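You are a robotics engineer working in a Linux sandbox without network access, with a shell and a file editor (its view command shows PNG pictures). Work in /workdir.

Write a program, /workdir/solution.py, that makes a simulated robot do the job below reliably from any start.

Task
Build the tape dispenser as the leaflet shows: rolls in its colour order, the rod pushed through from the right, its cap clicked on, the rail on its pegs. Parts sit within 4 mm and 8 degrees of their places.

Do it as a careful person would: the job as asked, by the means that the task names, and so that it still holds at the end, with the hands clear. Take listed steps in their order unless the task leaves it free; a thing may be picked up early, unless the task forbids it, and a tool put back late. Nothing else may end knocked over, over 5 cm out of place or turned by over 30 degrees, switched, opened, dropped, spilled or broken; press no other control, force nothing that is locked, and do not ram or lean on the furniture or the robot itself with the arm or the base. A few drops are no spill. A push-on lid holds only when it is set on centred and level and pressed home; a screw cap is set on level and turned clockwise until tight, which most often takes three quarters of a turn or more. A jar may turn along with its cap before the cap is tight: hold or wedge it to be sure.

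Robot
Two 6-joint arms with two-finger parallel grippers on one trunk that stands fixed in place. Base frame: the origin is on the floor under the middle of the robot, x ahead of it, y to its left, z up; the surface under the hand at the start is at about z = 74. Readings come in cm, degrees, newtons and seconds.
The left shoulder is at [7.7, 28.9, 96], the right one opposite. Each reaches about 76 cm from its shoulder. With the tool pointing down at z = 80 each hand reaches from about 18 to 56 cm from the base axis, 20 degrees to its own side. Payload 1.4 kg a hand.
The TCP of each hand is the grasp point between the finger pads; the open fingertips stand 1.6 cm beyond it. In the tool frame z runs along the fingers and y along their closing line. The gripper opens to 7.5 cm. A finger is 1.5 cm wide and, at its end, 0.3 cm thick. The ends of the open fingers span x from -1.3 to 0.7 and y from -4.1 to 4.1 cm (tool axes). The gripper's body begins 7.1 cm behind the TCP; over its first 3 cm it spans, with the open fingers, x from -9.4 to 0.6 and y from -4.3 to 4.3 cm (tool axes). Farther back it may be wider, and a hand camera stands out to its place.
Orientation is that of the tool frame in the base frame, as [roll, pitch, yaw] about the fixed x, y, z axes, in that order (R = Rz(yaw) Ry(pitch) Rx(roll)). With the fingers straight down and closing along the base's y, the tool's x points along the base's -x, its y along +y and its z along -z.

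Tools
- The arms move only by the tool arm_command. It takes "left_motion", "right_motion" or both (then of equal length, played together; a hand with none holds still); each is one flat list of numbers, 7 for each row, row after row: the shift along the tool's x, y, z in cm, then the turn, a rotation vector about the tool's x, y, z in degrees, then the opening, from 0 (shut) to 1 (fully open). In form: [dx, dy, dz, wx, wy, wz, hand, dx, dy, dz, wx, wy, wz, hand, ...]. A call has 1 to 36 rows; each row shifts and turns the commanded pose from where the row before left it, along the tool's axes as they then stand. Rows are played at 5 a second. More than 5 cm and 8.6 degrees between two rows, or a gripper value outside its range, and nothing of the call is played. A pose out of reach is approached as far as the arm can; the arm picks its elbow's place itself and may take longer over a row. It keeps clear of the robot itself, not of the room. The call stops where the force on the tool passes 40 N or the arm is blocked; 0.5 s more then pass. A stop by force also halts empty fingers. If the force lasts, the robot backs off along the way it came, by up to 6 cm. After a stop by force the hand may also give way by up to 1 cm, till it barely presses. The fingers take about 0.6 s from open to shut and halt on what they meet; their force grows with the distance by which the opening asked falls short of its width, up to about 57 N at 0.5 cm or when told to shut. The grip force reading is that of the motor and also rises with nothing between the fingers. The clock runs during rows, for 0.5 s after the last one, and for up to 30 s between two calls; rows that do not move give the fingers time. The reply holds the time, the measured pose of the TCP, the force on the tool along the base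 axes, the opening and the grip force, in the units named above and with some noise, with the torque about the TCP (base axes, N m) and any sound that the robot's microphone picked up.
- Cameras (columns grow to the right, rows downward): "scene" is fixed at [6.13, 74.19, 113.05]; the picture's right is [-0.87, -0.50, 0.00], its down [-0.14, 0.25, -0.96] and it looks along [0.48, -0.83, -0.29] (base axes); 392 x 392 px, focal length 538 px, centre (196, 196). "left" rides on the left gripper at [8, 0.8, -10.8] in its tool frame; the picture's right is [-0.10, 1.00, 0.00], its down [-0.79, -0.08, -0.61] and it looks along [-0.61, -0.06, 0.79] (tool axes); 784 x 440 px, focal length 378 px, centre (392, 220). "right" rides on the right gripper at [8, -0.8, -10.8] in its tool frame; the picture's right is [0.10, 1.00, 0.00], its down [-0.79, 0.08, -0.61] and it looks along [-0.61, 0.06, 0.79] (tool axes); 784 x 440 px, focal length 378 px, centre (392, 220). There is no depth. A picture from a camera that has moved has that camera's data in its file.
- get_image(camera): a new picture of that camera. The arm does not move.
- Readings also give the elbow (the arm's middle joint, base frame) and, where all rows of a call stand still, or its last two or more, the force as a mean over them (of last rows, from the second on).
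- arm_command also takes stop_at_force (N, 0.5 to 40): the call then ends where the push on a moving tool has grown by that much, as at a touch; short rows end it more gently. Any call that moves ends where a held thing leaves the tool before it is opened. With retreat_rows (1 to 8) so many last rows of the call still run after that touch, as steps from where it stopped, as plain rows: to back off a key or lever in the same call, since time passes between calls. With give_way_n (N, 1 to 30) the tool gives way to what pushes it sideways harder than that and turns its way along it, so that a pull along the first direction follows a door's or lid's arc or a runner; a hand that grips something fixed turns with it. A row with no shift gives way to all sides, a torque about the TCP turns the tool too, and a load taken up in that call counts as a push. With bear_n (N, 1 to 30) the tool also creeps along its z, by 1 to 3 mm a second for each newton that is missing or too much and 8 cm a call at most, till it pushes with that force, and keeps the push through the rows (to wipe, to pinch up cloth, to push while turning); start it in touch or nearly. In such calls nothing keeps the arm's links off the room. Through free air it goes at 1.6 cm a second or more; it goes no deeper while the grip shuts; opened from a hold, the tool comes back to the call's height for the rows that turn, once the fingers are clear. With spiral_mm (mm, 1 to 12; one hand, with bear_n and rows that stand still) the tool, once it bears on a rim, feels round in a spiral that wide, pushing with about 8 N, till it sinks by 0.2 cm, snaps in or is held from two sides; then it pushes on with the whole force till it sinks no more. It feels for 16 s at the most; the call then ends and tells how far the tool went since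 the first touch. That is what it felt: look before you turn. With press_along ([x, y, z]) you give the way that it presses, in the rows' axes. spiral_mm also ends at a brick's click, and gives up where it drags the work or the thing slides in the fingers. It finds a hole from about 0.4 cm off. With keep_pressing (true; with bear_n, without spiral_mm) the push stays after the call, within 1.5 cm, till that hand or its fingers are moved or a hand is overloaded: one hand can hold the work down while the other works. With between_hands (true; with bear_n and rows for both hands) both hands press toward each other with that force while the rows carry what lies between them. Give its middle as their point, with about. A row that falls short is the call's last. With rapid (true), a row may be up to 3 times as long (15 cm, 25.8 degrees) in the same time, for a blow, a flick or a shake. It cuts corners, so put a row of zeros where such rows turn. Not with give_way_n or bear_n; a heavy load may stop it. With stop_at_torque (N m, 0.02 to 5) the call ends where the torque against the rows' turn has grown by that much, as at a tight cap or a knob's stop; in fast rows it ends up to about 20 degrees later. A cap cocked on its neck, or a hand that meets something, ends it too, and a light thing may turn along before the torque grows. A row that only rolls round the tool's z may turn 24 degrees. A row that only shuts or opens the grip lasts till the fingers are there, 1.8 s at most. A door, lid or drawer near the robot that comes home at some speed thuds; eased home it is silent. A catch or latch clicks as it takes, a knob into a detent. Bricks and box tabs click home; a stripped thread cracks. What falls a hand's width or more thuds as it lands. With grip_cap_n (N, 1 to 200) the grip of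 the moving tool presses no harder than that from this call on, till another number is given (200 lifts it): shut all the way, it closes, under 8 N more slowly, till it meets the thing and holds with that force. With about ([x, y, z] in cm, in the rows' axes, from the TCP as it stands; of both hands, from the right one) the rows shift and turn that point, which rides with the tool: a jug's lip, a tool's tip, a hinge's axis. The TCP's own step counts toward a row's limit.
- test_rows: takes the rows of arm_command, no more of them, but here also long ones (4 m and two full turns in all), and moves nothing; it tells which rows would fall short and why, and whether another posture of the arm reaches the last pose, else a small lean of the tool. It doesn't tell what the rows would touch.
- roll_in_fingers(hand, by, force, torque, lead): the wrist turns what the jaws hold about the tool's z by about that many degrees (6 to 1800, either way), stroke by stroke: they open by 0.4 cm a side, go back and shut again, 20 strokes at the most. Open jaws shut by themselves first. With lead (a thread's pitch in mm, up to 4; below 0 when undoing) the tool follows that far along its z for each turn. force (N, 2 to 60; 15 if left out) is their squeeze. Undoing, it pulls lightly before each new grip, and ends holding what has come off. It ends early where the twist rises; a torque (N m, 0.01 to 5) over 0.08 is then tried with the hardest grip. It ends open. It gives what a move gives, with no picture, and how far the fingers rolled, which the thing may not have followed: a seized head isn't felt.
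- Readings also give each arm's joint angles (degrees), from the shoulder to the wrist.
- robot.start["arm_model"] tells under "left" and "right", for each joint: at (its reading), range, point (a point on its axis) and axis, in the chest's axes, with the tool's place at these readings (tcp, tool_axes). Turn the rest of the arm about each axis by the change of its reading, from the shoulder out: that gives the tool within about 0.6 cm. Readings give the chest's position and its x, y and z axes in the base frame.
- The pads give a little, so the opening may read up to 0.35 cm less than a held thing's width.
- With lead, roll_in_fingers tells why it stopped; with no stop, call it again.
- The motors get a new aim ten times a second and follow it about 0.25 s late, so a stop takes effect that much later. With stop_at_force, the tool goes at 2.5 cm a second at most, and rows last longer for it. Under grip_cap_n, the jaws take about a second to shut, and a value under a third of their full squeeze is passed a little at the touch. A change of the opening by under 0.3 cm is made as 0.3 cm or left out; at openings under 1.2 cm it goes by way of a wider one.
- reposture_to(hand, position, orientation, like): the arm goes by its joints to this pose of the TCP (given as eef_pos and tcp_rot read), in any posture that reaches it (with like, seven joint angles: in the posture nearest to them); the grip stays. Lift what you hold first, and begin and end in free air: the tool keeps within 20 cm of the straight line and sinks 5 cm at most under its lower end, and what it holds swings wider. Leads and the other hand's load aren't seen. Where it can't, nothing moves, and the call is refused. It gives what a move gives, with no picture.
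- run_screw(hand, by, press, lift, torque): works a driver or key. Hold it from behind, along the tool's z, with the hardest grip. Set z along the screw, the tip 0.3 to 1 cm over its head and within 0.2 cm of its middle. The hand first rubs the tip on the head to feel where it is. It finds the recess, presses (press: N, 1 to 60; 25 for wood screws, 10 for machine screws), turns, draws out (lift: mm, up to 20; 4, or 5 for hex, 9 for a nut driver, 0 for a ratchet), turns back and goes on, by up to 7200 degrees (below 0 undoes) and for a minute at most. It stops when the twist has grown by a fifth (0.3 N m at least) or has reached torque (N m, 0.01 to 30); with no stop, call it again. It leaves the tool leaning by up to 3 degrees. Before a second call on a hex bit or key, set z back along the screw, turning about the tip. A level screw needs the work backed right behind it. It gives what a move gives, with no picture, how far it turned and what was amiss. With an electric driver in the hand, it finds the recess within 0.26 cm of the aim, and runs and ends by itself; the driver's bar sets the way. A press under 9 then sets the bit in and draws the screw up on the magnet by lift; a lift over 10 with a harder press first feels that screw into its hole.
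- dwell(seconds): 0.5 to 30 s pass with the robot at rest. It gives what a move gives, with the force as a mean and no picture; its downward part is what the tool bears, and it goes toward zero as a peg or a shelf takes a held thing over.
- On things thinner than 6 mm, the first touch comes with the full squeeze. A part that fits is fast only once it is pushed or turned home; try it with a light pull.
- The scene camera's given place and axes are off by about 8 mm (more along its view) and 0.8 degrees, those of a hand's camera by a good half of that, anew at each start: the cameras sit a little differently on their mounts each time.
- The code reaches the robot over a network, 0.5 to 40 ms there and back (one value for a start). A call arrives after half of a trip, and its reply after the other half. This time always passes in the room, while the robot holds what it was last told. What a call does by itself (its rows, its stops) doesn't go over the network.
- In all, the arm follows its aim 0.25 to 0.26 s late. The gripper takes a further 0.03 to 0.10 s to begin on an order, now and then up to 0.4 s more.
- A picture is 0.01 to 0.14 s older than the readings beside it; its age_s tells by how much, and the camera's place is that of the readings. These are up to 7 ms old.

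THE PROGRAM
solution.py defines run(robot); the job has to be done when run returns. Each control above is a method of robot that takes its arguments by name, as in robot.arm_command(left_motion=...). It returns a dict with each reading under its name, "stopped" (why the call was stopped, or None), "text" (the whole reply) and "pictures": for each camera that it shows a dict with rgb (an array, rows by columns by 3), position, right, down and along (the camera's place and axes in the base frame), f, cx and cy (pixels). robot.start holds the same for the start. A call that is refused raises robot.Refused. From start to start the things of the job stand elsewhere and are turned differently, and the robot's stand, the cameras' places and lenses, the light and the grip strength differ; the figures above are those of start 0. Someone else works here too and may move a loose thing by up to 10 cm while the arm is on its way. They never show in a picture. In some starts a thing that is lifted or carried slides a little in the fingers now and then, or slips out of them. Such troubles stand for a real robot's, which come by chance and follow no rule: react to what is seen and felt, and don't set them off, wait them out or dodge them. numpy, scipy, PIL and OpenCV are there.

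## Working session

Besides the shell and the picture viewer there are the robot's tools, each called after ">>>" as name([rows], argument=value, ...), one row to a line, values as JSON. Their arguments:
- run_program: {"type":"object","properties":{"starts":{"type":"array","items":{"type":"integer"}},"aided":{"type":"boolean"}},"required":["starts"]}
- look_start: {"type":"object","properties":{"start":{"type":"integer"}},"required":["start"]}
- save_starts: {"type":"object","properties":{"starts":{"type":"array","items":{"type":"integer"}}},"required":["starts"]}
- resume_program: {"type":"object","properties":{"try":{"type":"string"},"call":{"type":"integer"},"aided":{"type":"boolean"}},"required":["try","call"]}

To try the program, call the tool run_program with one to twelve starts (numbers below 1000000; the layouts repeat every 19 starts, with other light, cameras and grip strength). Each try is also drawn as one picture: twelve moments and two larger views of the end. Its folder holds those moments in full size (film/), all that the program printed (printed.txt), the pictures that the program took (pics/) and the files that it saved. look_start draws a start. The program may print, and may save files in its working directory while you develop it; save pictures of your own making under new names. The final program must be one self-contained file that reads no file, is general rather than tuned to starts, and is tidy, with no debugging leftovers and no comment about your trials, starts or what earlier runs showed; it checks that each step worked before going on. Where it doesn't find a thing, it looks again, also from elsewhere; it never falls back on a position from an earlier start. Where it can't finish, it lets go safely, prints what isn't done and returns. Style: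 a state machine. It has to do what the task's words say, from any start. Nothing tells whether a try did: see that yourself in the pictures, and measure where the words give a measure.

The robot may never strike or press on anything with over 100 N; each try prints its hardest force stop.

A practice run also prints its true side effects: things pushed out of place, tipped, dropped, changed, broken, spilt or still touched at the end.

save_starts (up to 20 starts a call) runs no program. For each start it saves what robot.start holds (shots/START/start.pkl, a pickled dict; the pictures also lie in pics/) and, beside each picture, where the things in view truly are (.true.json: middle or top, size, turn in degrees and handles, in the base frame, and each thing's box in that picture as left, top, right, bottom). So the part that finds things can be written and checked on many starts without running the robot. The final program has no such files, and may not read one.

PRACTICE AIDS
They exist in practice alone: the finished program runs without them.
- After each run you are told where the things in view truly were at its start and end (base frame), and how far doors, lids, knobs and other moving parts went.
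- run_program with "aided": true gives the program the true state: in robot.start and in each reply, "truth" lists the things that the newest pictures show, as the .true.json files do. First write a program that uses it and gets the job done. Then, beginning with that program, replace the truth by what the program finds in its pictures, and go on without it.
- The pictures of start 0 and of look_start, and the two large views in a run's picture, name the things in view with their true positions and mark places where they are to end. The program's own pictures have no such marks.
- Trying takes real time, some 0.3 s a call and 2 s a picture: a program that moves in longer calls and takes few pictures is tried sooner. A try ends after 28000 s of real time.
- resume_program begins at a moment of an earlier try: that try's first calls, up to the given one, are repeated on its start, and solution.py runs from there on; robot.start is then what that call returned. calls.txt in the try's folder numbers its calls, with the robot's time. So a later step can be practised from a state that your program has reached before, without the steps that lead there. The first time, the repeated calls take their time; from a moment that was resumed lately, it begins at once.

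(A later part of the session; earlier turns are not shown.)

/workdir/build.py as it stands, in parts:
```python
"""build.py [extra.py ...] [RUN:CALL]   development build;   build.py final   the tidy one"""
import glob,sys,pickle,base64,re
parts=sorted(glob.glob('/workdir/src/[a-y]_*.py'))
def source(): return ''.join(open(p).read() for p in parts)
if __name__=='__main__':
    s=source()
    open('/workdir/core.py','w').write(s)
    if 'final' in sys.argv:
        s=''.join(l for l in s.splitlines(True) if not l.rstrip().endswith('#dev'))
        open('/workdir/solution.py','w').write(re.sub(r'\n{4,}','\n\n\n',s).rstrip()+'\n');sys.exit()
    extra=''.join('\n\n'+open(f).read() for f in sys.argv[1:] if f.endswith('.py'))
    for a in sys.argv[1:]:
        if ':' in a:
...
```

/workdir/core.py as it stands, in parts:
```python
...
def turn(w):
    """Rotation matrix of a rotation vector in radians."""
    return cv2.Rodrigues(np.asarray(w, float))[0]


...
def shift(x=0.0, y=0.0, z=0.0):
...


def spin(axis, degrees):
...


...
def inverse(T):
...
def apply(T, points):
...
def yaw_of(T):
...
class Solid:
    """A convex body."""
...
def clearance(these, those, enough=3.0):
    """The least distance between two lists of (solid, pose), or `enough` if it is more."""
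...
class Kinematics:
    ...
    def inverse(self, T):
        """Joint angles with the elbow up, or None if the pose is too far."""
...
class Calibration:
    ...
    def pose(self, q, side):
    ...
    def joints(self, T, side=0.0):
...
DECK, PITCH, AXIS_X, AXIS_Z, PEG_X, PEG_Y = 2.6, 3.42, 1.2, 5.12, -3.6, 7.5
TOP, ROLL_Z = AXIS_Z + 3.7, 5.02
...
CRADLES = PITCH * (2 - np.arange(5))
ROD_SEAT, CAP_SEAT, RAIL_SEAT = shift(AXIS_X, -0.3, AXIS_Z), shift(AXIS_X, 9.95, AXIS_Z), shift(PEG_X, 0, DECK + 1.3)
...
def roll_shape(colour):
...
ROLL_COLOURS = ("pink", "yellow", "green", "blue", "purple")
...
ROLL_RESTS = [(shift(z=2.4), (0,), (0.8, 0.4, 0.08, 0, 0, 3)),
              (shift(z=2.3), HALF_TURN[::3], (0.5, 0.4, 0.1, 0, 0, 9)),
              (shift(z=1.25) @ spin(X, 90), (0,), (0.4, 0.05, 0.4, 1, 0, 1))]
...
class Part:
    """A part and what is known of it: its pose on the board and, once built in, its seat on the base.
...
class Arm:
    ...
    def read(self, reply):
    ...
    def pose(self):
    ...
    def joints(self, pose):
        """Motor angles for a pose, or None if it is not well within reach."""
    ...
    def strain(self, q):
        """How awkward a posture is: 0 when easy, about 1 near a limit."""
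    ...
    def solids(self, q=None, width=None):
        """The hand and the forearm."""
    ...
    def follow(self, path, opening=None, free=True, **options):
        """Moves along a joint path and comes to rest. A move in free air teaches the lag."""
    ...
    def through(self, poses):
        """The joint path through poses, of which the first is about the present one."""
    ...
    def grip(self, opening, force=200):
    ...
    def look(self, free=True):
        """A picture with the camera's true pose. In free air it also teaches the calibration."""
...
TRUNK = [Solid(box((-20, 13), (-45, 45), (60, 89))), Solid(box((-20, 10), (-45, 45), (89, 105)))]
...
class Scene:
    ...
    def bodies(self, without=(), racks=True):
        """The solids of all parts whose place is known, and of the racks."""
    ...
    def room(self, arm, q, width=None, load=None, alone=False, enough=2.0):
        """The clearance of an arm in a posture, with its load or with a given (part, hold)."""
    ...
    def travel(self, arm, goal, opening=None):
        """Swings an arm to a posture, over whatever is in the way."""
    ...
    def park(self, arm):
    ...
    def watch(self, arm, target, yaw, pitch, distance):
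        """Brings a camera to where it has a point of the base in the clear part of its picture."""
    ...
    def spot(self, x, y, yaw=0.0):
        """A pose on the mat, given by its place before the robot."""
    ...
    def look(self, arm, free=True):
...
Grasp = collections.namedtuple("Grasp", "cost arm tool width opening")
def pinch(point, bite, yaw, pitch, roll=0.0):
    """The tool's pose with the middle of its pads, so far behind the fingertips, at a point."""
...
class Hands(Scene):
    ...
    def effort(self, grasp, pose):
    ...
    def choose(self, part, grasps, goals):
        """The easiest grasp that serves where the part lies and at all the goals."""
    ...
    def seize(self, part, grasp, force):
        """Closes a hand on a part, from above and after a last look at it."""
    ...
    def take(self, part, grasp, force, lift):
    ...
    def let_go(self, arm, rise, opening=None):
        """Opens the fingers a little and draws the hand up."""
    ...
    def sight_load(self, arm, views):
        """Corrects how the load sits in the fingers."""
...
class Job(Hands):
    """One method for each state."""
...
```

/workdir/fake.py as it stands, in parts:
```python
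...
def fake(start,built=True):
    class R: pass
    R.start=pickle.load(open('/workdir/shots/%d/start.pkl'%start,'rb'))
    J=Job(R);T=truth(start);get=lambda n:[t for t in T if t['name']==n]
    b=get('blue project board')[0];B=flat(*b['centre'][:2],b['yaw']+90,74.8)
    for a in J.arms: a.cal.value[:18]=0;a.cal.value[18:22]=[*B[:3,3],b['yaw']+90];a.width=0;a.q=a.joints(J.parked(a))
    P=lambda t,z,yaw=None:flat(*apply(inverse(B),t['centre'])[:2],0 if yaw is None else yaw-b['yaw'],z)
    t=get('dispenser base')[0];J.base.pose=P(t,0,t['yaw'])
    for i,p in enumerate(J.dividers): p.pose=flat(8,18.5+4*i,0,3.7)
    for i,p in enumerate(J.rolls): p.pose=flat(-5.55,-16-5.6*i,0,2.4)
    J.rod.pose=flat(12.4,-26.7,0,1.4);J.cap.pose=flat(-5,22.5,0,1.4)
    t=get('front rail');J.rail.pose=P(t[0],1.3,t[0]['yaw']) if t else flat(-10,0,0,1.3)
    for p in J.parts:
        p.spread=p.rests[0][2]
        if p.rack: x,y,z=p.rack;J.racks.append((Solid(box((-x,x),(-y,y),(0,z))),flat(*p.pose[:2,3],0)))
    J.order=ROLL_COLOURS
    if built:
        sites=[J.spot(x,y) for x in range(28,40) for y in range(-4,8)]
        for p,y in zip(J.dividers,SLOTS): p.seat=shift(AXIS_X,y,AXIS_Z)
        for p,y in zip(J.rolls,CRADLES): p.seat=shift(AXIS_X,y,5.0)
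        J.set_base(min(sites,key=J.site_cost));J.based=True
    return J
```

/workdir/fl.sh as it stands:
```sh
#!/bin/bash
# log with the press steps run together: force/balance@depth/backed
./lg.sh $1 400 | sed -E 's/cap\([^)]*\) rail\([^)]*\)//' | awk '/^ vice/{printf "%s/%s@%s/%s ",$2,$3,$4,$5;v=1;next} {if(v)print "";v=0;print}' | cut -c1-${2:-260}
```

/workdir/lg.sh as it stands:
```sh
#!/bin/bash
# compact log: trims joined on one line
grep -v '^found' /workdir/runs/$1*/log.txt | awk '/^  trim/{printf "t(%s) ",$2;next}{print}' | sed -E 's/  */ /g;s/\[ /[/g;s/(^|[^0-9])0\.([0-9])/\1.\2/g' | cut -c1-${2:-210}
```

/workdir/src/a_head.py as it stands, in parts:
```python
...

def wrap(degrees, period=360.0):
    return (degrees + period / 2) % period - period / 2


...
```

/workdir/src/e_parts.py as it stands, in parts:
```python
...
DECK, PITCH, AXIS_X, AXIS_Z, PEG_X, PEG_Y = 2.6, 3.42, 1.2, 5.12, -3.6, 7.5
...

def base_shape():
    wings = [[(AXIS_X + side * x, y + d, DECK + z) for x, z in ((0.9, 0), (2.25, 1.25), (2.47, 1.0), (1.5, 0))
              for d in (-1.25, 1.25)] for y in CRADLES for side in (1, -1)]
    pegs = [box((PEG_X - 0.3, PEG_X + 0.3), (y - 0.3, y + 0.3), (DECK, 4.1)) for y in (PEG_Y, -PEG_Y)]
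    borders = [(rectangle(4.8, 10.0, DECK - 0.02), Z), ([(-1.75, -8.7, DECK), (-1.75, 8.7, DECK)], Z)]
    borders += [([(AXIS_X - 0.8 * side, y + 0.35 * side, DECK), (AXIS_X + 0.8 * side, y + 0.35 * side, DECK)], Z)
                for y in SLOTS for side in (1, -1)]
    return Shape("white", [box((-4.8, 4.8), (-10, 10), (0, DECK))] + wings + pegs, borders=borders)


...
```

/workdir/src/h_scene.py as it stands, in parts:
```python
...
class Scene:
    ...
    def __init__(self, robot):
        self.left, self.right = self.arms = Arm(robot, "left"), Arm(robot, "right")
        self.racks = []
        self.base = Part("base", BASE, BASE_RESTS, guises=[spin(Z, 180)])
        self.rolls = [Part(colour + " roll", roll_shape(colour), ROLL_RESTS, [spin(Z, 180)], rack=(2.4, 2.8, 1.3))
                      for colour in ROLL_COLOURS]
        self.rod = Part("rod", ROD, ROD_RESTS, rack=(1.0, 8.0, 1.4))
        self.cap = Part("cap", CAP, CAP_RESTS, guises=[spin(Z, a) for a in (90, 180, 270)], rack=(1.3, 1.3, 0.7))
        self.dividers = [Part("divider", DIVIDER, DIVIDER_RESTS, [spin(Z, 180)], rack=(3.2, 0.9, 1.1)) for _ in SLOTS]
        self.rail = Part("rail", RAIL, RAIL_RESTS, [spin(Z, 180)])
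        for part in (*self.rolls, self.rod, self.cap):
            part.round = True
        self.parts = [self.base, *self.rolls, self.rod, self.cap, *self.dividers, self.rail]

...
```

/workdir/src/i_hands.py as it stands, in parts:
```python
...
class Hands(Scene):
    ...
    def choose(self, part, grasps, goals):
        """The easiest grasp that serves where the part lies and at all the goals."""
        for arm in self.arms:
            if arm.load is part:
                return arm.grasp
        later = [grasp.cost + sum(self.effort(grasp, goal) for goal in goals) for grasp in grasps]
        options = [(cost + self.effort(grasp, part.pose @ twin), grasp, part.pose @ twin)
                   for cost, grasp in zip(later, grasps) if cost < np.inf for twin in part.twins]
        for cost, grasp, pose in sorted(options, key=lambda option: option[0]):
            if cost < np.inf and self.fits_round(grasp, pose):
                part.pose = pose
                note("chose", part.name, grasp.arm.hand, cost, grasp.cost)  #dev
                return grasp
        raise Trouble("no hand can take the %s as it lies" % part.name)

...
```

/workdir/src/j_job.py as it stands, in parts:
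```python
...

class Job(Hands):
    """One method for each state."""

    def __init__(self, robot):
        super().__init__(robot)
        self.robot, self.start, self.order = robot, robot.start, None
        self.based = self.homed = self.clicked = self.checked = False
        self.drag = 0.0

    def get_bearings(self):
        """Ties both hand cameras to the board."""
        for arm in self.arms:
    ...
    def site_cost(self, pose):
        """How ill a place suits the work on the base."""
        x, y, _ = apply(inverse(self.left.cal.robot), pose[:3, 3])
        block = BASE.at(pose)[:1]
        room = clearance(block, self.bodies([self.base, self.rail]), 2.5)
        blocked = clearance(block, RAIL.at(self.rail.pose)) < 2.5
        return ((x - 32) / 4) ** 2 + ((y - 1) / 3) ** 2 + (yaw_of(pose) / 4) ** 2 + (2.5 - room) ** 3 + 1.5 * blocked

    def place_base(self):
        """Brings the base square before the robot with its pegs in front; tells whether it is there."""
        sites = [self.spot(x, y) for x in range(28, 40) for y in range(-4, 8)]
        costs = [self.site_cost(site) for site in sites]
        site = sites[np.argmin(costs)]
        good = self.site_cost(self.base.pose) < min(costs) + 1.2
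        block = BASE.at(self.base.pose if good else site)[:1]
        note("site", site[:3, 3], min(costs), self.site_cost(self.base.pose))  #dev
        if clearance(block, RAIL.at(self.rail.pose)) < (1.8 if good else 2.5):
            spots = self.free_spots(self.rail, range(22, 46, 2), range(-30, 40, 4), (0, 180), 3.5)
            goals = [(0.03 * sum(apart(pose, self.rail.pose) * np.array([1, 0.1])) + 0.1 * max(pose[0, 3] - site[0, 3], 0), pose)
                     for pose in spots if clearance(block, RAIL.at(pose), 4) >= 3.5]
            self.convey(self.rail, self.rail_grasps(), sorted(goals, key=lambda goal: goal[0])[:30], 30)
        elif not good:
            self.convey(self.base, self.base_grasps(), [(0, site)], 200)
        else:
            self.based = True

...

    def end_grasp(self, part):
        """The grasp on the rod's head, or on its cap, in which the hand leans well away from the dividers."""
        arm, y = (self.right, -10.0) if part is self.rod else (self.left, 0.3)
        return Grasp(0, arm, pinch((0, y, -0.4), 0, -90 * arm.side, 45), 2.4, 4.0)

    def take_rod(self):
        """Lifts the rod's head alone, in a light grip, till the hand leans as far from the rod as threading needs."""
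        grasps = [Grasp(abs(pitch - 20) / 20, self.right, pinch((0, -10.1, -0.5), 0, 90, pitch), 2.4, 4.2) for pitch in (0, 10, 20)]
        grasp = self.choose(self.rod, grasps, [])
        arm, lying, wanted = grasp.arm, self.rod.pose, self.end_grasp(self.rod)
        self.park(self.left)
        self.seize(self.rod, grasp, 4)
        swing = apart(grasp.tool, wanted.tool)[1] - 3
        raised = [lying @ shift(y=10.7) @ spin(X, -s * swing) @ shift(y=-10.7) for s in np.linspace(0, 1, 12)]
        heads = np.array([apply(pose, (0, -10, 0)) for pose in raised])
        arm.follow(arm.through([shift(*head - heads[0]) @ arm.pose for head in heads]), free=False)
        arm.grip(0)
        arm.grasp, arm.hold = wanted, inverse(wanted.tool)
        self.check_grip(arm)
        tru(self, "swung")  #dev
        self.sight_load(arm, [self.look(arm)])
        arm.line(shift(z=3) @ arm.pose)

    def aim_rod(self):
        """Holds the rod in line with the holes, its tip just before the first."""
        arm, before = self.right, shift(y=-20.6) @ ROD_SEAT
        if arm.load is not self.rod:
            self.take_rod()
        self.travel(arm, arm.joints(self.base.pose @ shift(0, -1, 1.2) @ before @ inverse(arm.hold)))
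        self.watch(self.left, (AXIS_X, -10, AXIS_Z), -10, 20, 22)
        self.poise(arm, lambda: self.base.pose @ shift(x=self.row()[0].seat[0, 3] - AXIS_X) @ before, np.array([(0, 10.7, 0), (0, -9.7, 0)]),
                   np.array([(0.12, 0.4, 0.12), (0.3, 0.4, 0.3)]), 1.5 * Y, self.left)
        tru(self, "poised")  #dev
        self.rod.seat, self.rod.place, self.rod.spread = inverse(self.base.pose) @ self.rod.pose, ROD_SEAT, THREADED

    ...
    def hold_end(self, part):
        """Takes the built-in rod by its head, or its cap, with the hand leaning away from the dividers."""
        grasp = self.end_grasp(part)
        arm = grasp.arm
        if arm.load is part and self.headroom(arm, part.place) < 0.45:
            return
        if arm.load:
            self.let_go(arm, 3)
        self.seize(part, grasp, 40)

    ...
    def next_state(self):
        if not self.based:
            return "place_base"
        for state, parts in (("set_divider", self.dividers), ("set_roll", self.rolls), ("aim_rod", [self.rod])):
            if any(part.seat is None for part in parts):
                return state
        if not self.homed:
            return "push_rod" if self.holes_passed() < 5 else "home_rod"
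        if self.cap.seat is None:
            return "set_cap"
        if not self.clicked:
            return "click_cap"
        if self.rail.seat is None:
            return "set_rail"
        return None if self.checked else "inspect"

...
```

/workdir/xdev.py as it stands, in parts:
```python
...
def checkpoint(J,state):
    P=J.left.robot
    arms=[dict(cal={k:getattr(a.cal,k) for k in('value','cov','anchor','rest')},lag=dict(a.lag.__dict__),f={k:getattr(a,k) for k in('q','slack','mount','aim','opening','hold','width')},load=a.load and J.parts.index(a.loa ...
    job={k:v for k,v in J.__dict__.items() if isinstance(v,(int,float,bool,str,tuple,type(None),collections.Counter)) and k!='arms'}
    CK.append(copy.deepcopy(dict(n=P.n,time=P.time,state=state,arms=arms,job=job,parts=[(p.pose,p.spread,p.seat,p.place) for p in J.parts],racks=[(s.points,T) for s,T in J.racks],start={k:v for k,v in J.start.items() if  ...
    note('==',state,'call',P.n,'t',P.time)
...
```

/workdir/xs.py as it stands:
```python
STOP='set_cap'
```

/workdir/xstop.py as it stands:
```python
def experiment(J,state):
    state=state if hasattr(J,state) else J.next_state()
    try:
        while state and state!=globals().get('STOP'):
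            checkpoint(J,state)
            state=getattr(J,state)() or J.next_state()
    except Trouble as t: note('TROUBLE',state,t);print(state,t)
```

```bash
cd /workdir && cat > ld.py <<'E'
from dbg import *
import core,glob
core.checkpoint=core.tru=lambda *a:None
def load(run,n=None):
    C=pickle.load(open(glob.glob('/workdir/runs/%s*'%run)[0]+'/ck.pkl','rb'))
    c=C[-1] if n is None else [c for c in C if c['n']==n][-1]
    class P: start=c['start']
    J=Job(P);J.__dict__.update(c['job'])
    for a,d in zip(J.arms,c['arms']):
        a.cal.__dict__.update(d['cal']);a.lag.__dict__.update(d['lag']);a.__dict__.update(d['f'])
        a.load=None if d['load'] is None else J.parts[d['load']];a.grasp=d['grasp'] and Grasp(**d['grasp'])._replace(arm=a)
    for p,d in zip(J.parts,c['parts']): p.pose,p.spread,p.seat,p.place=(*d,None)[:4]
    J.racks=[(Solid(p),T) for p,T in c['racks']]
    return J
E
cat > t46.py <<'E'
from ld import *
J=load('036_start2');R=J.right
p=[r for r in J.rolls if r.seat is None][0]
print(p.pose[:3,3],J.base.pose[:3,3],apply(inverse(R.cal.robot),p.pose[:3,3]),J.rail.pose[:3,3])
y=CRADLES[0]
cornered=lambda aside,height,tilt: shift(AXIS_X, y + aside, TOP + height) @ spin(X, tilt) @ shift(0, 1.25, 2.2)
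over, low = cornered(-0.45, 0.7, 20), cornered(-1.25, -3.3, 0)
for pitch in(-20,-5,8,20,27,35,45):
    g=Grasp(0,R,pinch((0,0,1.35),0,0,pitch),2.5,4.2)
    q=R.cal.joints(p.pose@g.tool)
    print(pitch,[J.effort(g,J.base.pose@T) for T in(over,low)],J.effort(g,p.pose),q.round(0),J.room(R,q,4.2,alone=True), clearance(R.solids(q,4.2)[:-1],[(s,R.cal.robot) for s in TRUNK]),clearance(R.solids(q,4.2),J.bodies([p])))
E
python3 t46.py
```

```text
[ -5.52 -27.22   2.41] [  4.08 -11.85   0.  ] [ 27.24 -13.98  77.36] [-5.92 -1.83  1.3 ]
-20 [inf, inf] 0.0 [ 28.  37. 105.  56.  81.  25.] 0.26503506770475393 3.0 0.26503506770475393
-5 [np.float64(0.4975923927515227), inf] 0.0 [ 32.  24. 120.  41.  88.  30.] 0.7983118230341111 3.0 2.233163511811231
8 [np.float64(0.0), inf] 0.0 [ 36.  14. 132.  28.  95.  35.] 0.7986965428395876 2.3935955841944647 2.3718786441867183
20 [np.float64(0.0), np.float64(0.0009038342850542263)] 0.0 [ 42.   7. 142.  17. 103.  38.] -1.9107587513187294 -0.4107587513187294 2.2510838188691005
27 [np.float64(0.0), np.float64(0.0)] 0.0 [ 45.   4. 147.  10. 109.  41.] -3.2337930814985736 -1.7337930814985736 2.184145497261408
35 [np.float64(0.0), np.float64(0.0)] 0.0 [ 50.   2. 153.   1. 116.  43.] -4.2945854461695845 -2.7945854461695845 2.112618232420846
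45 [np.float64(0.0), np.float64(0.0)] 0.057442387471959205 [ 56.   2. 160. -10. 126.  45.] -5.154638057435495 -3.654638057435495 2.0327208756150767
```

```bash
cd /workdir && python3 - <<'E'
p='src/j_job.py';s=open(p).read()
s=s.replace('''        arm, y = (self.right, -10.0) if part is self.rod else (self.left, 0.3)
        return Grasp(0, arm, pinch((0, y, -0.4), 0, -90 * arm.side, 45), 2.4, 4.0)''','''        arm, y, pitch = (self.right, -10.0, 40) if part is self.rod else (self.left, 0.3, 45)
        return Grasp(0, arm, pinch((0, y, -0.4), 0, -90 * arm.side, pitch), 2.4, 4.0)''')
s=s.replace("((y - 1) / 3) ** 2","((y - 3) / 2.5) ** 2").replace("for y in range(-4, 8)]","for y in range(0, 9)]")
open(p,'w').write(s)
p='src/h_scene.py';s=open(p).read()
s=s.replace('''        self.rolls = [Part(colour + " roll", roll_shape(colour), ROLL_RESTS, [spin(Z, 180)], rack=(2.4, 2.8, 1.3))
                      for colour in ROLL_COLOURS]''','''        rolled = [spin(Z, yaw) @ spin(Y, angle) for angle in (0, 15, 30) for yaw in (0, 180)][1:]
        self.rolls = [Part(colour + " roll", roll_shape(colour), ROLL_RESTS, rolled, rack=(2.4, 2.8, 1.3)) for colour in ROLL_COLOURS]''')
open(p,'w').write(s)
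p='src/i_hands.py';s=open(p).read()
s=s.replace('''        options = [(cost + self.effort(grasp, part.pose @ twin), grasp, part.pose @ twin)
                   for cost, grasp in zip(later, grasps) if cost < np.inf for twin in part.twins]''','''        poses = [(levelled(part.pose) if part.round else part.pose) @ twin for twin in part.twins]
        options = [(cost + self.effort(grasp, pose) + 4 * (1 - pose[2, 2]), grasp, pose)
                   for cost, grasp in zip(later, grasps) if cost < np.inf for pose in poses]''')
open(p,'w').write(s)
p='src/a_head.py';s=open(p).read()
s=s.replace('''def wrap(degrees''','''def levelled(T):
    """The pose turned about its own y axis till its x axis is level."""
    return T @ spin(Y, np.degrees(np.arctan2(T[2, 0], T[2, 2])))


def wrap(degrees''')
open(p,'w').write(s)
E
sed -i 's/for y in range(-4,8)/for y in range(0,9)/' fake.py
cat > t45.py <<'E'
from fake import *
print(levelled(spin(Z,30)@spin(Y,25))[:3,:3])
for s in range(19):
    J=fake(s);R=J.right;g=J.end_grasp(J.rod)
    out=[]
    for d in(-22.1,-20.6,-10,0):
        q=R.joints(J.base.pose@shift(y=d)@ROD_SEAT@g.tool)
        out.append(None if q is None else '%.2f/%.1f'%(R.strain(q),J.room(R,q,2.4,alone=True)))
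    T=shift(z=6.5)@J.rod.pose@pinch((0,-10.1,-0.5),0,90,20);q=R.cal.joints(T)
    q0=R.cal.joints(shift(z=-6.5)@T)
    print(s,apply(inverse(R.cal.robot),J.base.pose[:3,3])[:2],out,q0.round(0),q.round(0))
E
python3 build.py xdev.py && python3 t45.py
```

```text
[[ 0.87 -0.5  -0.  ]
 [ 0.5   0.87 -0.  ]
 [ 0.    0.    1.  ]]
0 [32.  3.] ['0.43/2.0', '0.23/2.0', '0.00/2.0', '0.00/0.8'] [ -16.   66.   49.   71.   71. -108.] [ -16.   64.   39.   83.   71. -108.]
1 [32.  2.] ['0.50/2.0', '0.27/2.0', '0.00/2.0', '0.00/0.8'] [ -18.   41.   96.   48.   71. -108.] [ -18.   35.   91.   60.   71. -108.]
2 [36.  3.] ['0.25/1.1', '0.11/1.1', '0.00/1.3', '0.00/0.8'] [  7.  38. 103.  37.  70. -83.] [  7.  31.  98.  49.  70. -83.]
3 [32.  3.] ['0.38/2.0', '0.19/2.0', '0.00/2.0', '0.00/0.8'] [ -16.   45.   90.   51.   71. -107.] [ -16.   38.   85.   62.   71. -107.]
4 [32.  7.] ['0.01/1.0', '0.00/1.0', '0.00/2.0', '0.00/0.8'] [ -1.  58.  65.  57.  70. -91.] [ -1.  53.  59.  68.  70. -91.]
5 [32.  3.] ['0.43/2.0', '0.23/2.0', '0.00/1.3', '0.00/0.8'] [ -16.   69.   44.   74.   71. -108.] [ -16.   68.   31.   87.   71. -108.]
6 [37.  3.] ['0.22/1.0', '0.10/1.0', '0.00/2.0', '0.00/0.8'] [ -1.  40.  99.  41.  70. -91.] [ -1.  33.  94.  53.  70. -91.]
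7 [30.  3.] ['0.48/2.0', '0.25/2.0', '0.00/2.0', '0.00/0.8'] [ -19.   45.   90.   52.   71. -110.] [ -19.   38.   85.   63.   71. -110.]
8 [32.  3.] ['0.48/2.0', '0.27/2.0', '0.00/2.0', '0.00/0.8'] [ -12.   44.   92.   49.   71. -105.] [ -12.   37.   87.   61.   71. -105.]
9 [32.  3.] ['0.43/2.0', '0.23/2.0', '0.00/2.0', '0.00/0.8'] [ -11.   54.   73.   57.   70. -102.] [ -11.   49.   67.   69.   70. -102.]
10 [32.  3.] ['0.38/1.5', '0.19/2.0', '0.00/2.0', '0.00/0.8'] [ -10.   48.   85.   51.   70. -101.] [ -10.   42.   79.   63.   70. -101.]
11 [33.  4.] ['0.22/1.0', '0.08/1.0', '0.00/2.0', '0.00/0.8'] [ -6.  41.  97.  44.  70. -97.] [ -6.  34.  92.  56.  70. -97.]
12 [32.  3.] ['0.38/2.0', '0.19/2.0', '0.00/2.0', '0.00/0.8'] [ -14.   42.   96.   47.   71. -104.] [ -14.   35.   91.   59.   71. -104.]
13 [35.  3.] ['0.28/1.0', '0.13/1.0', '0.00/2.0', '0.00/0.8'] [  2.  35. 107.  37.  70. -88.] [  2.  28. 102.  49.  70. -88.]
14 [30.  1.] [None, '0.57/2.0', '0.00/2.0', '0.00/0.8'] [ -24.   48.   84.   56.   72. -115.] [ -24.   42.   79.   67.   72. -115.]
15 [36.  3.] ['0.25/1.0', '0.11/1.0', '0.00/1.7', '0.00/0.8'] [  6.  38. 102.  37.  70. -83.] [  6.  31.  97.  50.  70. -83.]
16 [36.  3.] ['0.29/1.0', '0.14/1.0', '0.00/2.0', '0.00/0.8'] [  2.  39. 101.  40.  70. -89.] [  2.  32.  96.  52.  70. -89.]
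17 [32. -0.] [None, '0.68/2.0', '0.00/1.3', '0.00/0.8'] [ -22.   62.   56.   69.   72. -114.] [ -22.   59.   48.   81.   72. -114.]
18 [31.  0.] [None, '0.65/2.0', '0.00/2.0', '0.00/0.8'] [ -26.   48.   84.   56.   72. -116.] [ -26.   42.   79.   68.   72. -116.]
```

```bash
cd /workdir && python3 - <<'E'
p='src/j_job.py';s=open(p).read()
a=s.index('        grasps = [Grasp(abs(pitch - 20) / 20, self.right, pinch((0, -10.1');b=s.index('        arm.grip(0)\n')
s=s[:a]+'''        grasps = [Grasp((20 - pitch + roll) / 30, self.right, pinch((0, -10.1, -0.5), 0, 90, pitch, roll), 2.4, 4.0)
                  for pitch in (10, 20) for roll in (0, 10)]
        grasp = self.choose(self.rod, grasps, [shift(z=4) @ self.rod.pose])
        arm, wanted = grasp.arm, self.end_grasp(self.rod)
        self.park(self.left)
        self.seize(self.rod, grasp, 4)
        swing = np.arcsin(wanted.tool[1, 2]) - np.arcsin(grasp.tool[1, 2]) - 0.05
        head, axis = -20.7 * self.rod.pose[:3, 1], arm.pose[:3, 1]
        arm.follow(arm.through([shift(*turn(s * swing * axis) @ head - head) @ arm.pose for s in np.linspace(0, 1, 12)]), free=False)
'''+s[b:]
s=s.replace("((y - 3) / 2.5) ** 2 + (yaw_of(pose) / 4) ** 2","((y - 2.5) / 2.5) ** 2 + ((yaw_of(pose) - SITE_YAW) / 3) ** 2").replace("self.spot(x, y) for x in range(28, 40)","self.spot(x, y, SITE_YAW) for x in range(28, 40)")
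s=s.replace("\n\n\nclass Job","\nSITE_YAW = -5   # spares the right wrist while it holds the rod far out\n\n\nclass Job")
open(p,'w').write(s)
E
sed -i 's/J.spot(x,y) for x in range(28,40)/J.spot(x,y,SITE_YAW) for x in range(28,40)/' fake.py
cat > t45.py <<'E'
from fake import *
for s in range(19):
    J=fake(s);R=J.right;g=J.end_grasp(J.rod)
    out=[]
    for d in(-22.1,-20.6,-10,0):
        q=R.joints(J.base.pose@shift(y=d)@ROD_SEAT@g.tool)
        out.append(None if q is None else '%.2f/%.1f'%(R.strain(q),J.room(R,q,2.4,alone=True)))
    grasps = [Grasp((20 - pitch + roll) / 30, R, pinch((0, -10.1, -0.5), 0, 90, pitch, roll), 2.4, 4.0) for pitch in (10, 20) for roll in (0, 10)]
    try: gr=J.choose(J.rod,grasps,[shift(z=4)@J.rod.pose])
    except Trouble as t: print(s,t);continue
    T=J.rod.pose@gr.tool
    swing = np.arcsin(g.tool[1, 2]) - np.arcsin(gr.tool[1, 2]) - 0.05
    head, axis = -20.7 * J.rod.pose[:3, 1], T[:3, 1]
    d=turn(swing*axis)@head-head
    print(s,apply(inverse(R.cal.robot),J.base.pose[:3,3])[:2],out,'%.2f'%gr.cost,d,R.cal.joints(T).round(0)[[2,3,5]],R.cal.joints(shift(*d)@T).round(0)[[2,3,5]])
E
python3 build.py xdev.py && python3 t45.py
```

```text
0 [32.  2.] ['0.37/2.0', '0.17/2.0', '0.00/2.0', '0.00/0.8'] 0.33 [0.   2.28 9.44] [  57.   63. -103.] [  47.   79. -101.]
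1 [33.  2.] ['0.24/2.0', '0.08/2.0', '0.00/2.0', '0.00/0.8'] 0.33 [0.   2.28 9.44] [ 101.   43. -103.] [  94.   59. -100.]
2 [37.  3.] ['0.06/1.1', '0.00/1.1', '0.00/1.2', '0.00/0.8'] 0.00 [0.   0.92 6.1 ] [103.  37. -83.] [ 98.  48. -81.]
3 [32.  2.] ['0.33/2.0', '0.13/2.0', '0.00/2.0', '0.00/0.8'] 0.33 [0.   2.28 9.44] [  95.   45. -102.] [ 87.  62. -98.]
4 [28.  3.] ['0.42/1.0', '0.16/1.0', '0.00/2.0', '0.00/0.8'] 0.00 [0.   0.92 6.1 ] [ 65.  57. -91.] [ 60.  67. -89.]
5 [32.  2.] ['0.37/2.0', '0.16/2.0', '0.00/1.3', '0.00/0.8'] 0.67 [-1.64  2.28  9.3 ] [  76.   44. -105.] [  76.   56. -102.]
6 [38.  2.] ['0.11/1.0', '0.03/1.0', '0.00/2.0', '0.00/0.8'] 0.00 [0.   0.92 6.1 ] [ 99.  41. -91.] [ 95.  52. -90.]
7 [30.  2.] ['0.46/2.0', '0.21/2.0', '0.00/2.0', '0.00/0.8'] 0.33 [0.   2.28 9.44] [  95.   46. -105.] [  88.   62. -102.]
8 [32.  2.] ['0.42/1.5', '0.20/2.0', '0.00/2.0', '0.00/0.8'] 0.33 [0.   2.28 9.44] [ 96.  44. -99.] [ 89.  61. -96.]
9 [32.  2.] ['0.37/1.5', '0.17/2.0', '0.00/2.0', '0.00/0.8'] 0.00 [0.   0.92 6.1 ] [  73.   57. -102.] [  68.   67. -101.]
10 [32.  2.] ['0.33/1.1', '0.13/1.8', '0.00/2.0', '0.00/0.8'] 0.00 [0.   0.92 6.1 ] [  85.   51. -101.] [  81.   61. -100.]
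11 [33.  3.] ['0.16/1.0', '0.04/1.0', '0.00/2.0', '0.00/0.8'] 0.00 [0.   0.92 6.1 ] [ 97.  44. -97.] [ 93.  55. -95.]
12 [32.  2.] ['0.33/2.0', '0.13/2.0', '0.00/2.0', '0.00/0.8'] 0.33 [0.   2.28 9.44] [ 99.  43. -99.] [ 92.  60. -96.]
13 [35.  3.] ['0.10/1.0', '0.02/1.0', '0.00/2.0', '0.00/0.8'] 0.00 [0.   0.92 6.1 ] [107.  37. -88.] [103.  48. -86.]
14 [29.  0.] [None, '0.65/2.0', '0.00/2.0', '0.00/0.8'] 0.33 [0.   2.28 9.44] [  91.   48. -110.] [  85.   64. -107.]
15 [37.  2.] ['0.14/1.0', '0.04/1.0', '0.00/1.0', '0.00/0.8'] 0.00 [0.   0.92 6.1 ] [102.  37. -83.] [ 98.  48. -82.]
16 [37.  3.] ['0.09/1.0', '0.01/1.0', '0.00/2.0', '0.00/0.8'] 0.00 [0.   0.92 6.1 ] [101.  40. -89.] [ 96.  51. -87.]
17 [30. -0.] [None, '0.59/2.0', '0.00/1.3', '0.00/0.8'] 0.33 [0.   2.28 9.44] [  66.   60. -110.] [  59.   75. -107.]
18 [30.  0.] [None, '0.51/2.0', '0.00/2.0', '0.00/0.8'] 0.33 [0.   2.28 9.44] [  91.   48. -111.] [  85.   64. -108.]
```

```bash
cd /workdir && cat > t47.py <<'E'
from fake import *
J=fake(14);R=J.right
for x,y in((29,0),(33,0),(33,2)):
  for yaw in (0,-5,-10):
    B=J.spot(x,y,yaw)
    print(x,y,yaw,*[R.cal.joints(B@shift(y=-21.8)@ROD_SEAT@pinch((0,-10,-0.4),0,90,40,r)).round(0)[[0,2,3,5]] for r in(-20,-10,0,10,20)])
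E
python3 t47.py
```

```text
29 0 0 [ -19.  111.   68. -111.] [ -21.  120.   59. -115.] [ -23.  129.   50. -119.] [ -26.  137.   42. -124.] [ -30.  145.   33. -130.]
29 0 -5 [ -22.  120.   63. -109.] [ -24.  129.   55. -113.] [ -27.  137.   47. -117.] [ -30.  145.   39. -122.] [ -34.  153.   31. -128.]
29 0 -10 [ -26.  129.   59. -108.] [ -28.  137.   52. -112.] [ -30.  145.   44. -116.] [ -34.  153.   38. -121.] [ -38.  160.   31. -128.]
33 0 0 [ -17.  100.   72. -109.] [ -19.  110.   62. -112.] [ -20.  120.   52. -116.] [ -22.  129.   41. -119.] [ -25.  138.   30. -123.]
33 0 -5 [ -20.  110.   66. -107.] [ -21.  120.   57. -110.] [ -23.  129.   47. -113.] [ -25.  138.   37. -116.] [ -28.  147.   26. -120.]
33 0 -10 [ -22.  120.   61. -104.] [ -24.  129.   52. -107.] [ -25.  138.   42. -110.] [ -28.  147.   33. -113.] [ -30.  155.   23. -117.]
33 2 0 [ -14.  102.   69. -106.] [ -15.  112.   59. -109.] [ -17.  122.   48. -111.] [ -18.  132.   37. -114.] [ -21.  141.   25. -117.]
33 2 -5 [ -16.  112.   63. -103.] [ -17.  122.   53. -105.] [ -19.  132.   43. -108.] [ -21.  141.   32. -110.] [ -23.  150.   21. -113.]
33 2 -10 [ -19.  122.   58. -100.] [ -20.  131.   48. -102.] [ -21.  141.   38. -104.] [ -22.  150.   28. -106.] [ -24.  159.   18. -109.]
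```

```bash
cd /workdir && python3 - <<'E'
p='src/j_job.py';s=open(p).read()
s=s.replace('''        arm, y, pitch = (self.right, -10.0, 40) if part is self.rod else (self.left, 0.3, 45)
        return Grasp(0, arm, pinch((0, y, -0.4), 0, -90 * arm.side, pitch), 2.4, 4.0)''','''        if part is self.rod:
            return Grasp(0, self.right, pinch((0, -10, -0.4), 0, 90, 40, -12), 2.4, 4.0)
        return Grasp(0, self.left, pinch((0, 0.3, -0.4), 0, -90, 45), 2.4, 4.0)''')
open(p,'w').write(s)
E
python3 build.py xdev.py && python3 t45.py | cut -c1-80 | sed -n '1p;15p;18p;19p'; python3 build.py xdev.py xstop.py xs.py 036_start0:250
```

```text
0 [32.  2.] ['0.20/2.0', '0.08/2.0', '0.00/2.0', '0.00/0.8'] 0.33 [0.   2.28 9.4
14 [29.  0.] ['0.57/2.0', '0.34/2.0', '0.00/2.0', '0.00/0.8'] 0.33 [0.   2.28 9.
17 [30. -0.] ['0.53/2.0', '0.32/2.0', '0.00/1.1', '0.00/0.8'] 0.33 [0.   2.28 9.
18 [30.  0.] ['0.47/2.0', '0.26/2.0', '0.00/2.0', '0.00/0.8'] 0.33 [0.   2.28 9.
thread_rod 489.4
```

>>> resume_program(try="036_start0", call=250, aided=true)

```text
start 0: the program ran to its end; ended at 545 s after 34 calls; force stops 0; side effects: tape rod is still touched; picture: runs/045_start0/film.png
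truly, at the start (base frame, cm): dispenser base middle [50.5, 1.6, 76.8], turned -95.0 degrees; divider middle [48.8, 33.8, 78.5], turned -89.0 degrees; divider middle [48.9, 29.8, 78.5], turned -89.0 degrees; divider middle [48.9, 25.8, 78.5], turned -89.0 degrees; divider middle [49.0, 21.8, 78.5], turned -89.0 degrees; divider middle [49.0, 17.8, 78.5], turned -89.0 degrees; divider middle [49.0, 13.8, 78.5], turned -89.0 degrees; washi tape middle [36.0, -32.1, 77.2], turned -176.0 degrees; washi tape middle [36.1, -43.3, 77.2], turned -176.0 degrees; washi tape middle [35.9, -20.9, 77.2], turned -176.0 degrees; washi tape middle [36.0, -37.7, 77.2], turned -176.0 degrees; washi tape middle [35.9, -26.5, 77.2], turned -176.0 degrees; dispenser rod middle [54.0, -31.4, 76.2], turned -96.0 degrees; front rail middle [37.8, 2.1, 76.3], turned 106.0 degrees; end cap middle [36.0, 17.6, 76.2], turned -89.0 degrees; blue project board middle [41.2, -4.8, 75.1], turned -89.0 degrees
truly, at the end (base frame, cm): dispenser base middle [31.7, 0.5, 76.8], turned -90.0 degrees; divider middle [32.7, 9.1, 80.0], turned 90.0 degrees; divider middle [32.8, 5.3, 80.0], turned -90.0 degrees; divider middle [32.9, 1.9, 80.0], turned -90.0 degrees; divider middle [32.9, -1.5, 80.0], turned -90.0 degrees; divider middle [32.9, -4.9, 80.0], turned -90.0 degrees; divider middle [32.9, -8.3, 80.0], turned -90.0 degrees; washi tape middle [32.8, 7.5, 79.8], turned 0.0 degrees; washi tape middle [32.8, 3.6, 79.8], turned 3.0 degrees; washi tape middle [32.9, 0.2, 79.8], turned 0.0 degrees; washi tape middle [32.9, -3.2, 79.8], turned 0.0 degrees; washi tape middle [32.9, -6.6, 79.8], turned 0.0 degrees; dispenser rod middle [33.1, -20.4, 79.9], turned 1.0 degrees; front rail middle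 [29.6, 25.8, 76.3], turned 90.0 degrees; end cap middle [36.0, 17.6, 76.2], turned -90.0 degrees; blue project board middle [41.2, -4.8, 75.1], turned -89.0 degrees
aim_rod the rod cannot be held steady over its place
```

```bash
cd /workdir && ./fl.sh 045 | cut -c1-200; python3 kv.py 045 2 0.9 1 2 3 4
```

```text
== aim_rod call 250 t 489.40
chose rod right 1.08 .67
look 0 right True [.07 0. .2 ] 497.20
relocate rod [.01 -.03 0. .03 0. -.04] 1.00 89
at grasp [-.13 .09 -.14 .01 .27 .14]
gripped 2.35 6.60 [.13 .01 -.16 -.27 -.32 .31]
TRUE swung [31.7, .5] -90.00 (-.0 -.2 .0/5) (-.0 -.3 .0/5) (-.0 -.3 .0/5) (-.0 -.3 .0/5) (-.1 -.3 .0/5) (-.2 .0 .0/1)  rolls .2
look 1 right True [.02 -.03 .14] 507.50
hold [-.44 .68 2.61 11.43 .16 2.37] .56 190 [.03 .12 .07 .5 0. .17]
look 2 right True [-.05 -0. -.04] 514.20
look 3 left True [0. .03 -.06] 521.20
hold [-.08 .07 -.22 -1. 0. .38] .55 323 [.03 .04 .02 .15 0. .12]
track [.02 0. .09] .96 56 -1.1/1.00 5.1/.76 5.0/1.00 4.9/.62 5.1/.81 4.9/.88
poise [.02 -1. .51 .17 -.99 1.04]
t(1.16) t(1.23) t(.15) look 4 right True [-.03 -.06 -.04] 528.60
look 5 left True [-.02 -.04 -.04] 521.20
hold [-.03 -.1 .68 3.85 -.01 .62] .54 329 [.02 .04 .03 .18 0. .12]
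track [-0. -0. -.01] .94 47 -1.2/1.00 5.2/.76 5.0/1.00 4.8/.59 5.2/.80 4.8/.89
poise [-.08 -.13 1.37 .15 -.08 .01]
t(.32) look 6 right True [-.01 -.02 -.03] 531.40
look 7 left True [-.01 -.04 -.04] 521.20
hold [.17 .05 .47 3.04 -0. -1.12] .57 329 [.02 .04 .03 .19 0. .11]
track [-.01 .01 .09] .95 40 -1.0/1.00 5.1/.76 5.1/1.00 4.9/.62 5.1/.77 4.9/.97
poise [.39 .06 1.06 -.03 .1 -.04]
t(.26) look 8 right True [-.02 0. -.03] 534.10
look 9 left True [-.01 -.05 -.03] 521.20
hold [.17 .02 .47 2.98 .01 -1.09] .59 302 [.02 .03 .03 .19 0. .12]
track [0. -.01 -.01] .97 40 -1.0/1.00 5.1/.77 5.0/1.00 4.8/.60 5.1/.83 4.9/.89
poise [.34 .13 1.02 .01 .16 -.03]
t(.51) look 10 right True [.01 -.02 -.02] 536.80
look 11 left True [-.01 -.07 -.03] 521.20
hold [.13 .03 .36 2.38 -.01 -.85] .61 285 [.02 .03 .02 .18 0. .12]
track [-.01 .01 .1 ] .97 40 -.7/1.00 5.1/.76 5.0/1.00 5.0/.62 5.2/.80 5.0/.92
poise [.38 .03 .86 -.02 .05 -.04]
t(.78) look 12 right True [-.01 -.01 -.01] 539.50
look 13 left True [-.02 -.08 -.03] 521.20
hold [.35 -.01 1.02 6.53 .05 -2.26] .86 247 [.02 .02 .02 .16 0. .16]
track [-0. 0. .02] .88 40 -.6/1.00 5.2/.76 5.1/1.00 5.0/.60 5.2/.81 5.1/1.00
poise [.74 -.15 2.35 -.04 .01 -.09]
t(1.40) t(.42) TROUBLE aim_rod the rod cannot be held steady over its place
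== end call 284 t 544.90
```

View /workdir/v/a.png

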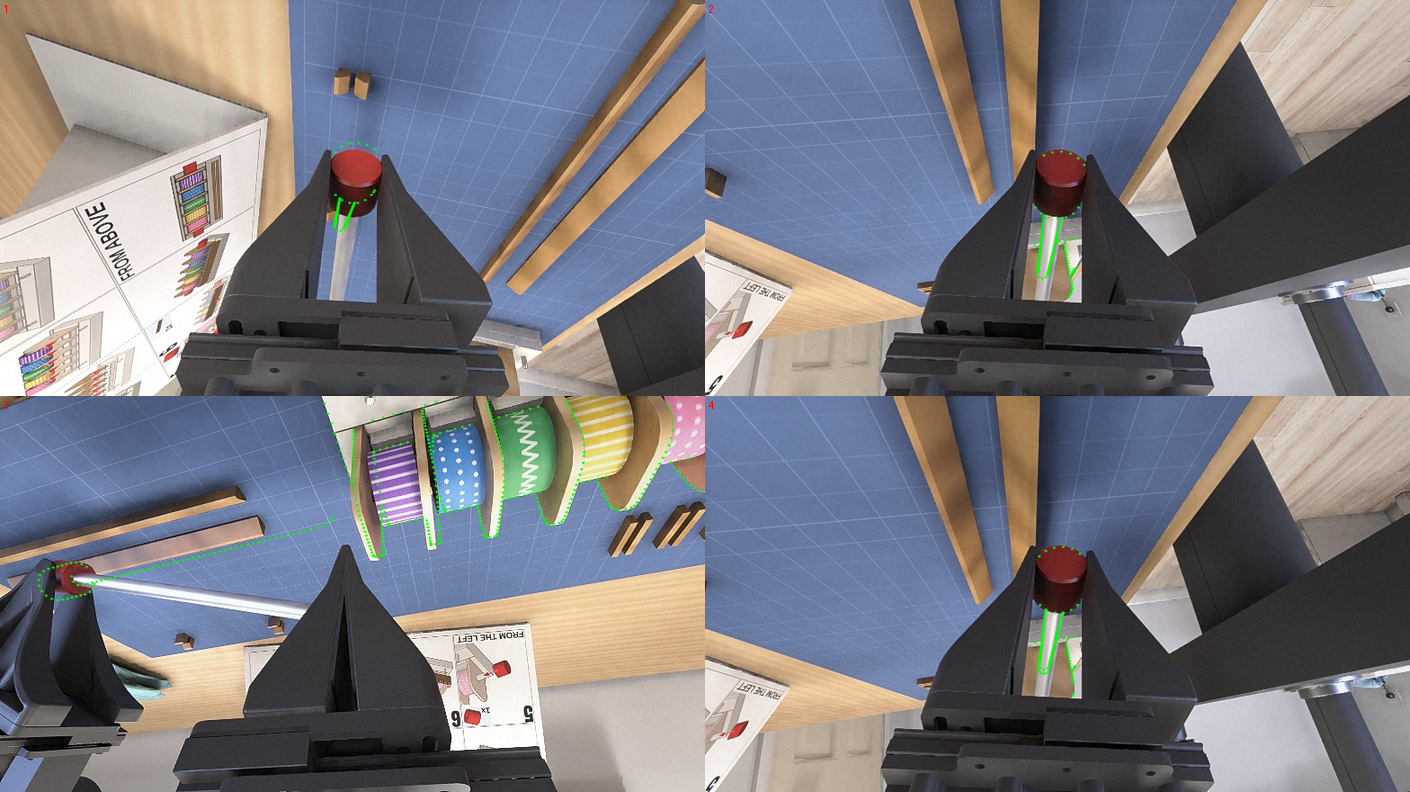

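```bash
cd /workdir && python3 - <<'E'
p='src/j_job.py';s=open(p).read()
a=s.index('    def end_grasp(self, part):');b=s.index('        self.watch(self.left, (AXIS_X, -10, AXIS_Z), -10, 20, 22)')
s=s[:a]+'''    def take_rod(self):
        """The left hand holds the rod while the right changes from a grasp that reaches it to one that threads it."""
        if self.left.load is not self.rod:
            grasps = [Grasp((20 - pitch + roll) / 40, self.right, pinch((0, -9.8, -0.5), 0, 90, pitch, roll), 2.4, 4.0)
                      for pitch in (0, 10, 20) for roll in (0, 10)]
            grasp = self.choose(self.rod, grasps, [self.base.pose @ ROD_SHOWN])
            self.take(self.rod, grasp, 200, 3)
            self.travel(self.right, self.right.joints(self.base.pose @ ROD_SHOWN @ grasp.tool))
            self.sight_load(self.right, [self.look(self.right)])
            self.rod.spread = CARRIED
            self.seize(self.rod, Grasp(0, self.left, pinch((0, 7.5, -0.9), 0, -90, 25), 1.0, 3.5), 200)
        if self.right.load:
            self.let_go(self.right, 3)
        self.seize(self.rod, self.head_grasp, 200)
        self.let_go(self.left, 3)

    def aim_rod(self):
        """Holds the rod in line with the holes, its tip just before the first."""
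        arm, before = self.right, shift(y=-20.6) @ ROD_SEAT
        self.travel(arm, arm.joints(self.base.pose @ shift(0, -1, 0.5) @ before @ inverse(arm.hold)))
'''+s[b:]
s=s.replace('''        grasp = self.end_grasp(part)
''','''        grasp = self.head_grasp if part is self.rod else self.cap_grasp
''')
s=s.replace('''        self.drag = 0.0
''','''        self.drag = 0.0
        self.head_grasp = Grasp(0, self.right, pinch((0, -10, -0.4), 0, 90, 40, -12), 2.4, 4.0)
        self.cap_grasp = Grasp(0, self.left, pinch((0, 0.3, -0.4), 0, -90, 45), 2.4, 4.0)
''',1)
s=s.replace('''        for state, parts in (("set_divider", self.dividers), ("set_roll", self.rolls), ("aim_rod", [self.rod])):
            if any(part.seat is None for part in parts):
                return state
''','''        for state, parts in (("set_divider", self.dividers), ("set_roll", self.rolls)):
            if any(part.seat is None for part in parts):
                return state
        if self.rod.seat is None:
            ready = self.right.load is self.rod and self.right.grasp is self.head_grasp and not self.left.load
            return "aim_rod" if ready else "take_rod"
''')
s=s.replace("SITE_YAW = -5 ","ROD_SHOWN = shift(0, -21, 2) @ ROD_SEAT\nSITE_YAW = -5 ")
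open(p,'w').write(s)
p='src/e_parts.py';s=open(p).read()
s=s.replace("\n\n\ndef base_shape","\nCARRIED = (0.3, 0.3, 0.3, 1.5, 0, 1.5)                       # how far off the rod can be in the other hand\n\n\ndef base_shape")
open(p,'w').write(s)
s=open('xdev.py').read()
s=s.replace("a.grasp=d['grasp'] and Grasp(**d['grasp'])._replace(arm=a)\n","a.grasp=d['grasp'] and Grasp(**d['grasp'])._replace(arm=a)\n        for g in(J.head_grasp,J.cap_grasp):\n            if a.grasp and np.allclose(a.grasp.tool,g.tool): a.grasp=g\n")
s=s.replace("and k!='arms'}","and k!='arms' and not isinstance(v,Grasp)}")
open('xdev.py','w').write(s)
E
python3 build.py xdev.py xstop.py xs.py 036_start0:250
```

```text
thread_rod 489.4
```

>>> resume_program(try="036_start0", call=250, aided=true)

```text
start 0: the program ran to its end; ended at 693 s after 197 calls; force stops 0; side effects: tape rod is still touched; picture: runs/046_start0/film.png
truly, at the start (base frame, cm): dispenser base middle [50.5, 1.6, 76.8], turned -95.0 degrees; divider middle [48.8, 33.8, 78.5], turned -89.0 degrees; divider middle [48.9, 29.8, 78.5], turned -89.0 degrees; divider middle [48.9, 25.8, 78.5], turned -89.0 degrees; divider middle [49.0, 21.8, 78.5], turned -89.0 degrees; divider middle [49.0, 17.8, 78.5], turned -89.0 degrees; divider middle [49.0, 13.8, 78.5], turned -89.0 degrees; washi tape middle [36.0, -32.1, 77.2], turned -176.0 degrees; washi tape middle [36.1, -43.3, 77.2], turned -176.0 degrees; washi tape middle [35.9, -20.9, 77.2], turned -176.0 degrees; washi tape middle [36.0, -37.7, 77.2], turned -176.0 degrees; washi tape middle [35.9, -26.5, 77.2], turned -176.0 degrees; dispenser rod middle [54.0, -31.4, 76.2], turned -96.0 degrees; front rail middle [37.8, 2.1, 76.3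], turned 106.0 degrees; end cap middle [36.0, 17.6, 76.2], turned -89.0 degrees; blue project board middle [41.2, -4.8, 75.1], turned -89.0 degrees
truly, at the end (base frame, cm): dispenser base middle [31.7, 1.1, 76.8], turned -89.0 degrees; divider middle [32.7, 9.6, 80.0], turned 91.0 degrees; divider middle [32.8, 6.2, 80.0], turned -89.0 degrees; divider middle [32.8, 3.0, 80.0], turned -89.0 degrees; divider middle [32.9, -0.3, 80.0], turned -89.0 degrees; divider middle [33.0, -3.8, 80.0], turned -89.0 degrees; divider middle [33.0, -7.2, 80.0], turned -89.0 degrees; washi tape middle [32.8, 8.1, 79.8], turned 1.0 degrees; washi tape middle [32.8, 4.6, 79.8], turned 1.0 degrees; washi tape middle [32.9, 1.3, 79.8], turned 1.0 degrees; washi tape middle [32.9, -2.1, 79.8], turned 1.0 degrees; washi tape middle [33.0, -5.5, 79.8], turned 1.0 degrees; dispenser rod middle [32.9, 0.3, 79.9], turned -35.0 degrees; front rail middle [29.6, 26.0, 76.3], turned 90.0 degrees; end cap middle [36.0, 17.7, 76.2], turned -90.0 degrees; blue project board middle [41.2, -4.7, 75.1], turned -89.0 degrees
```

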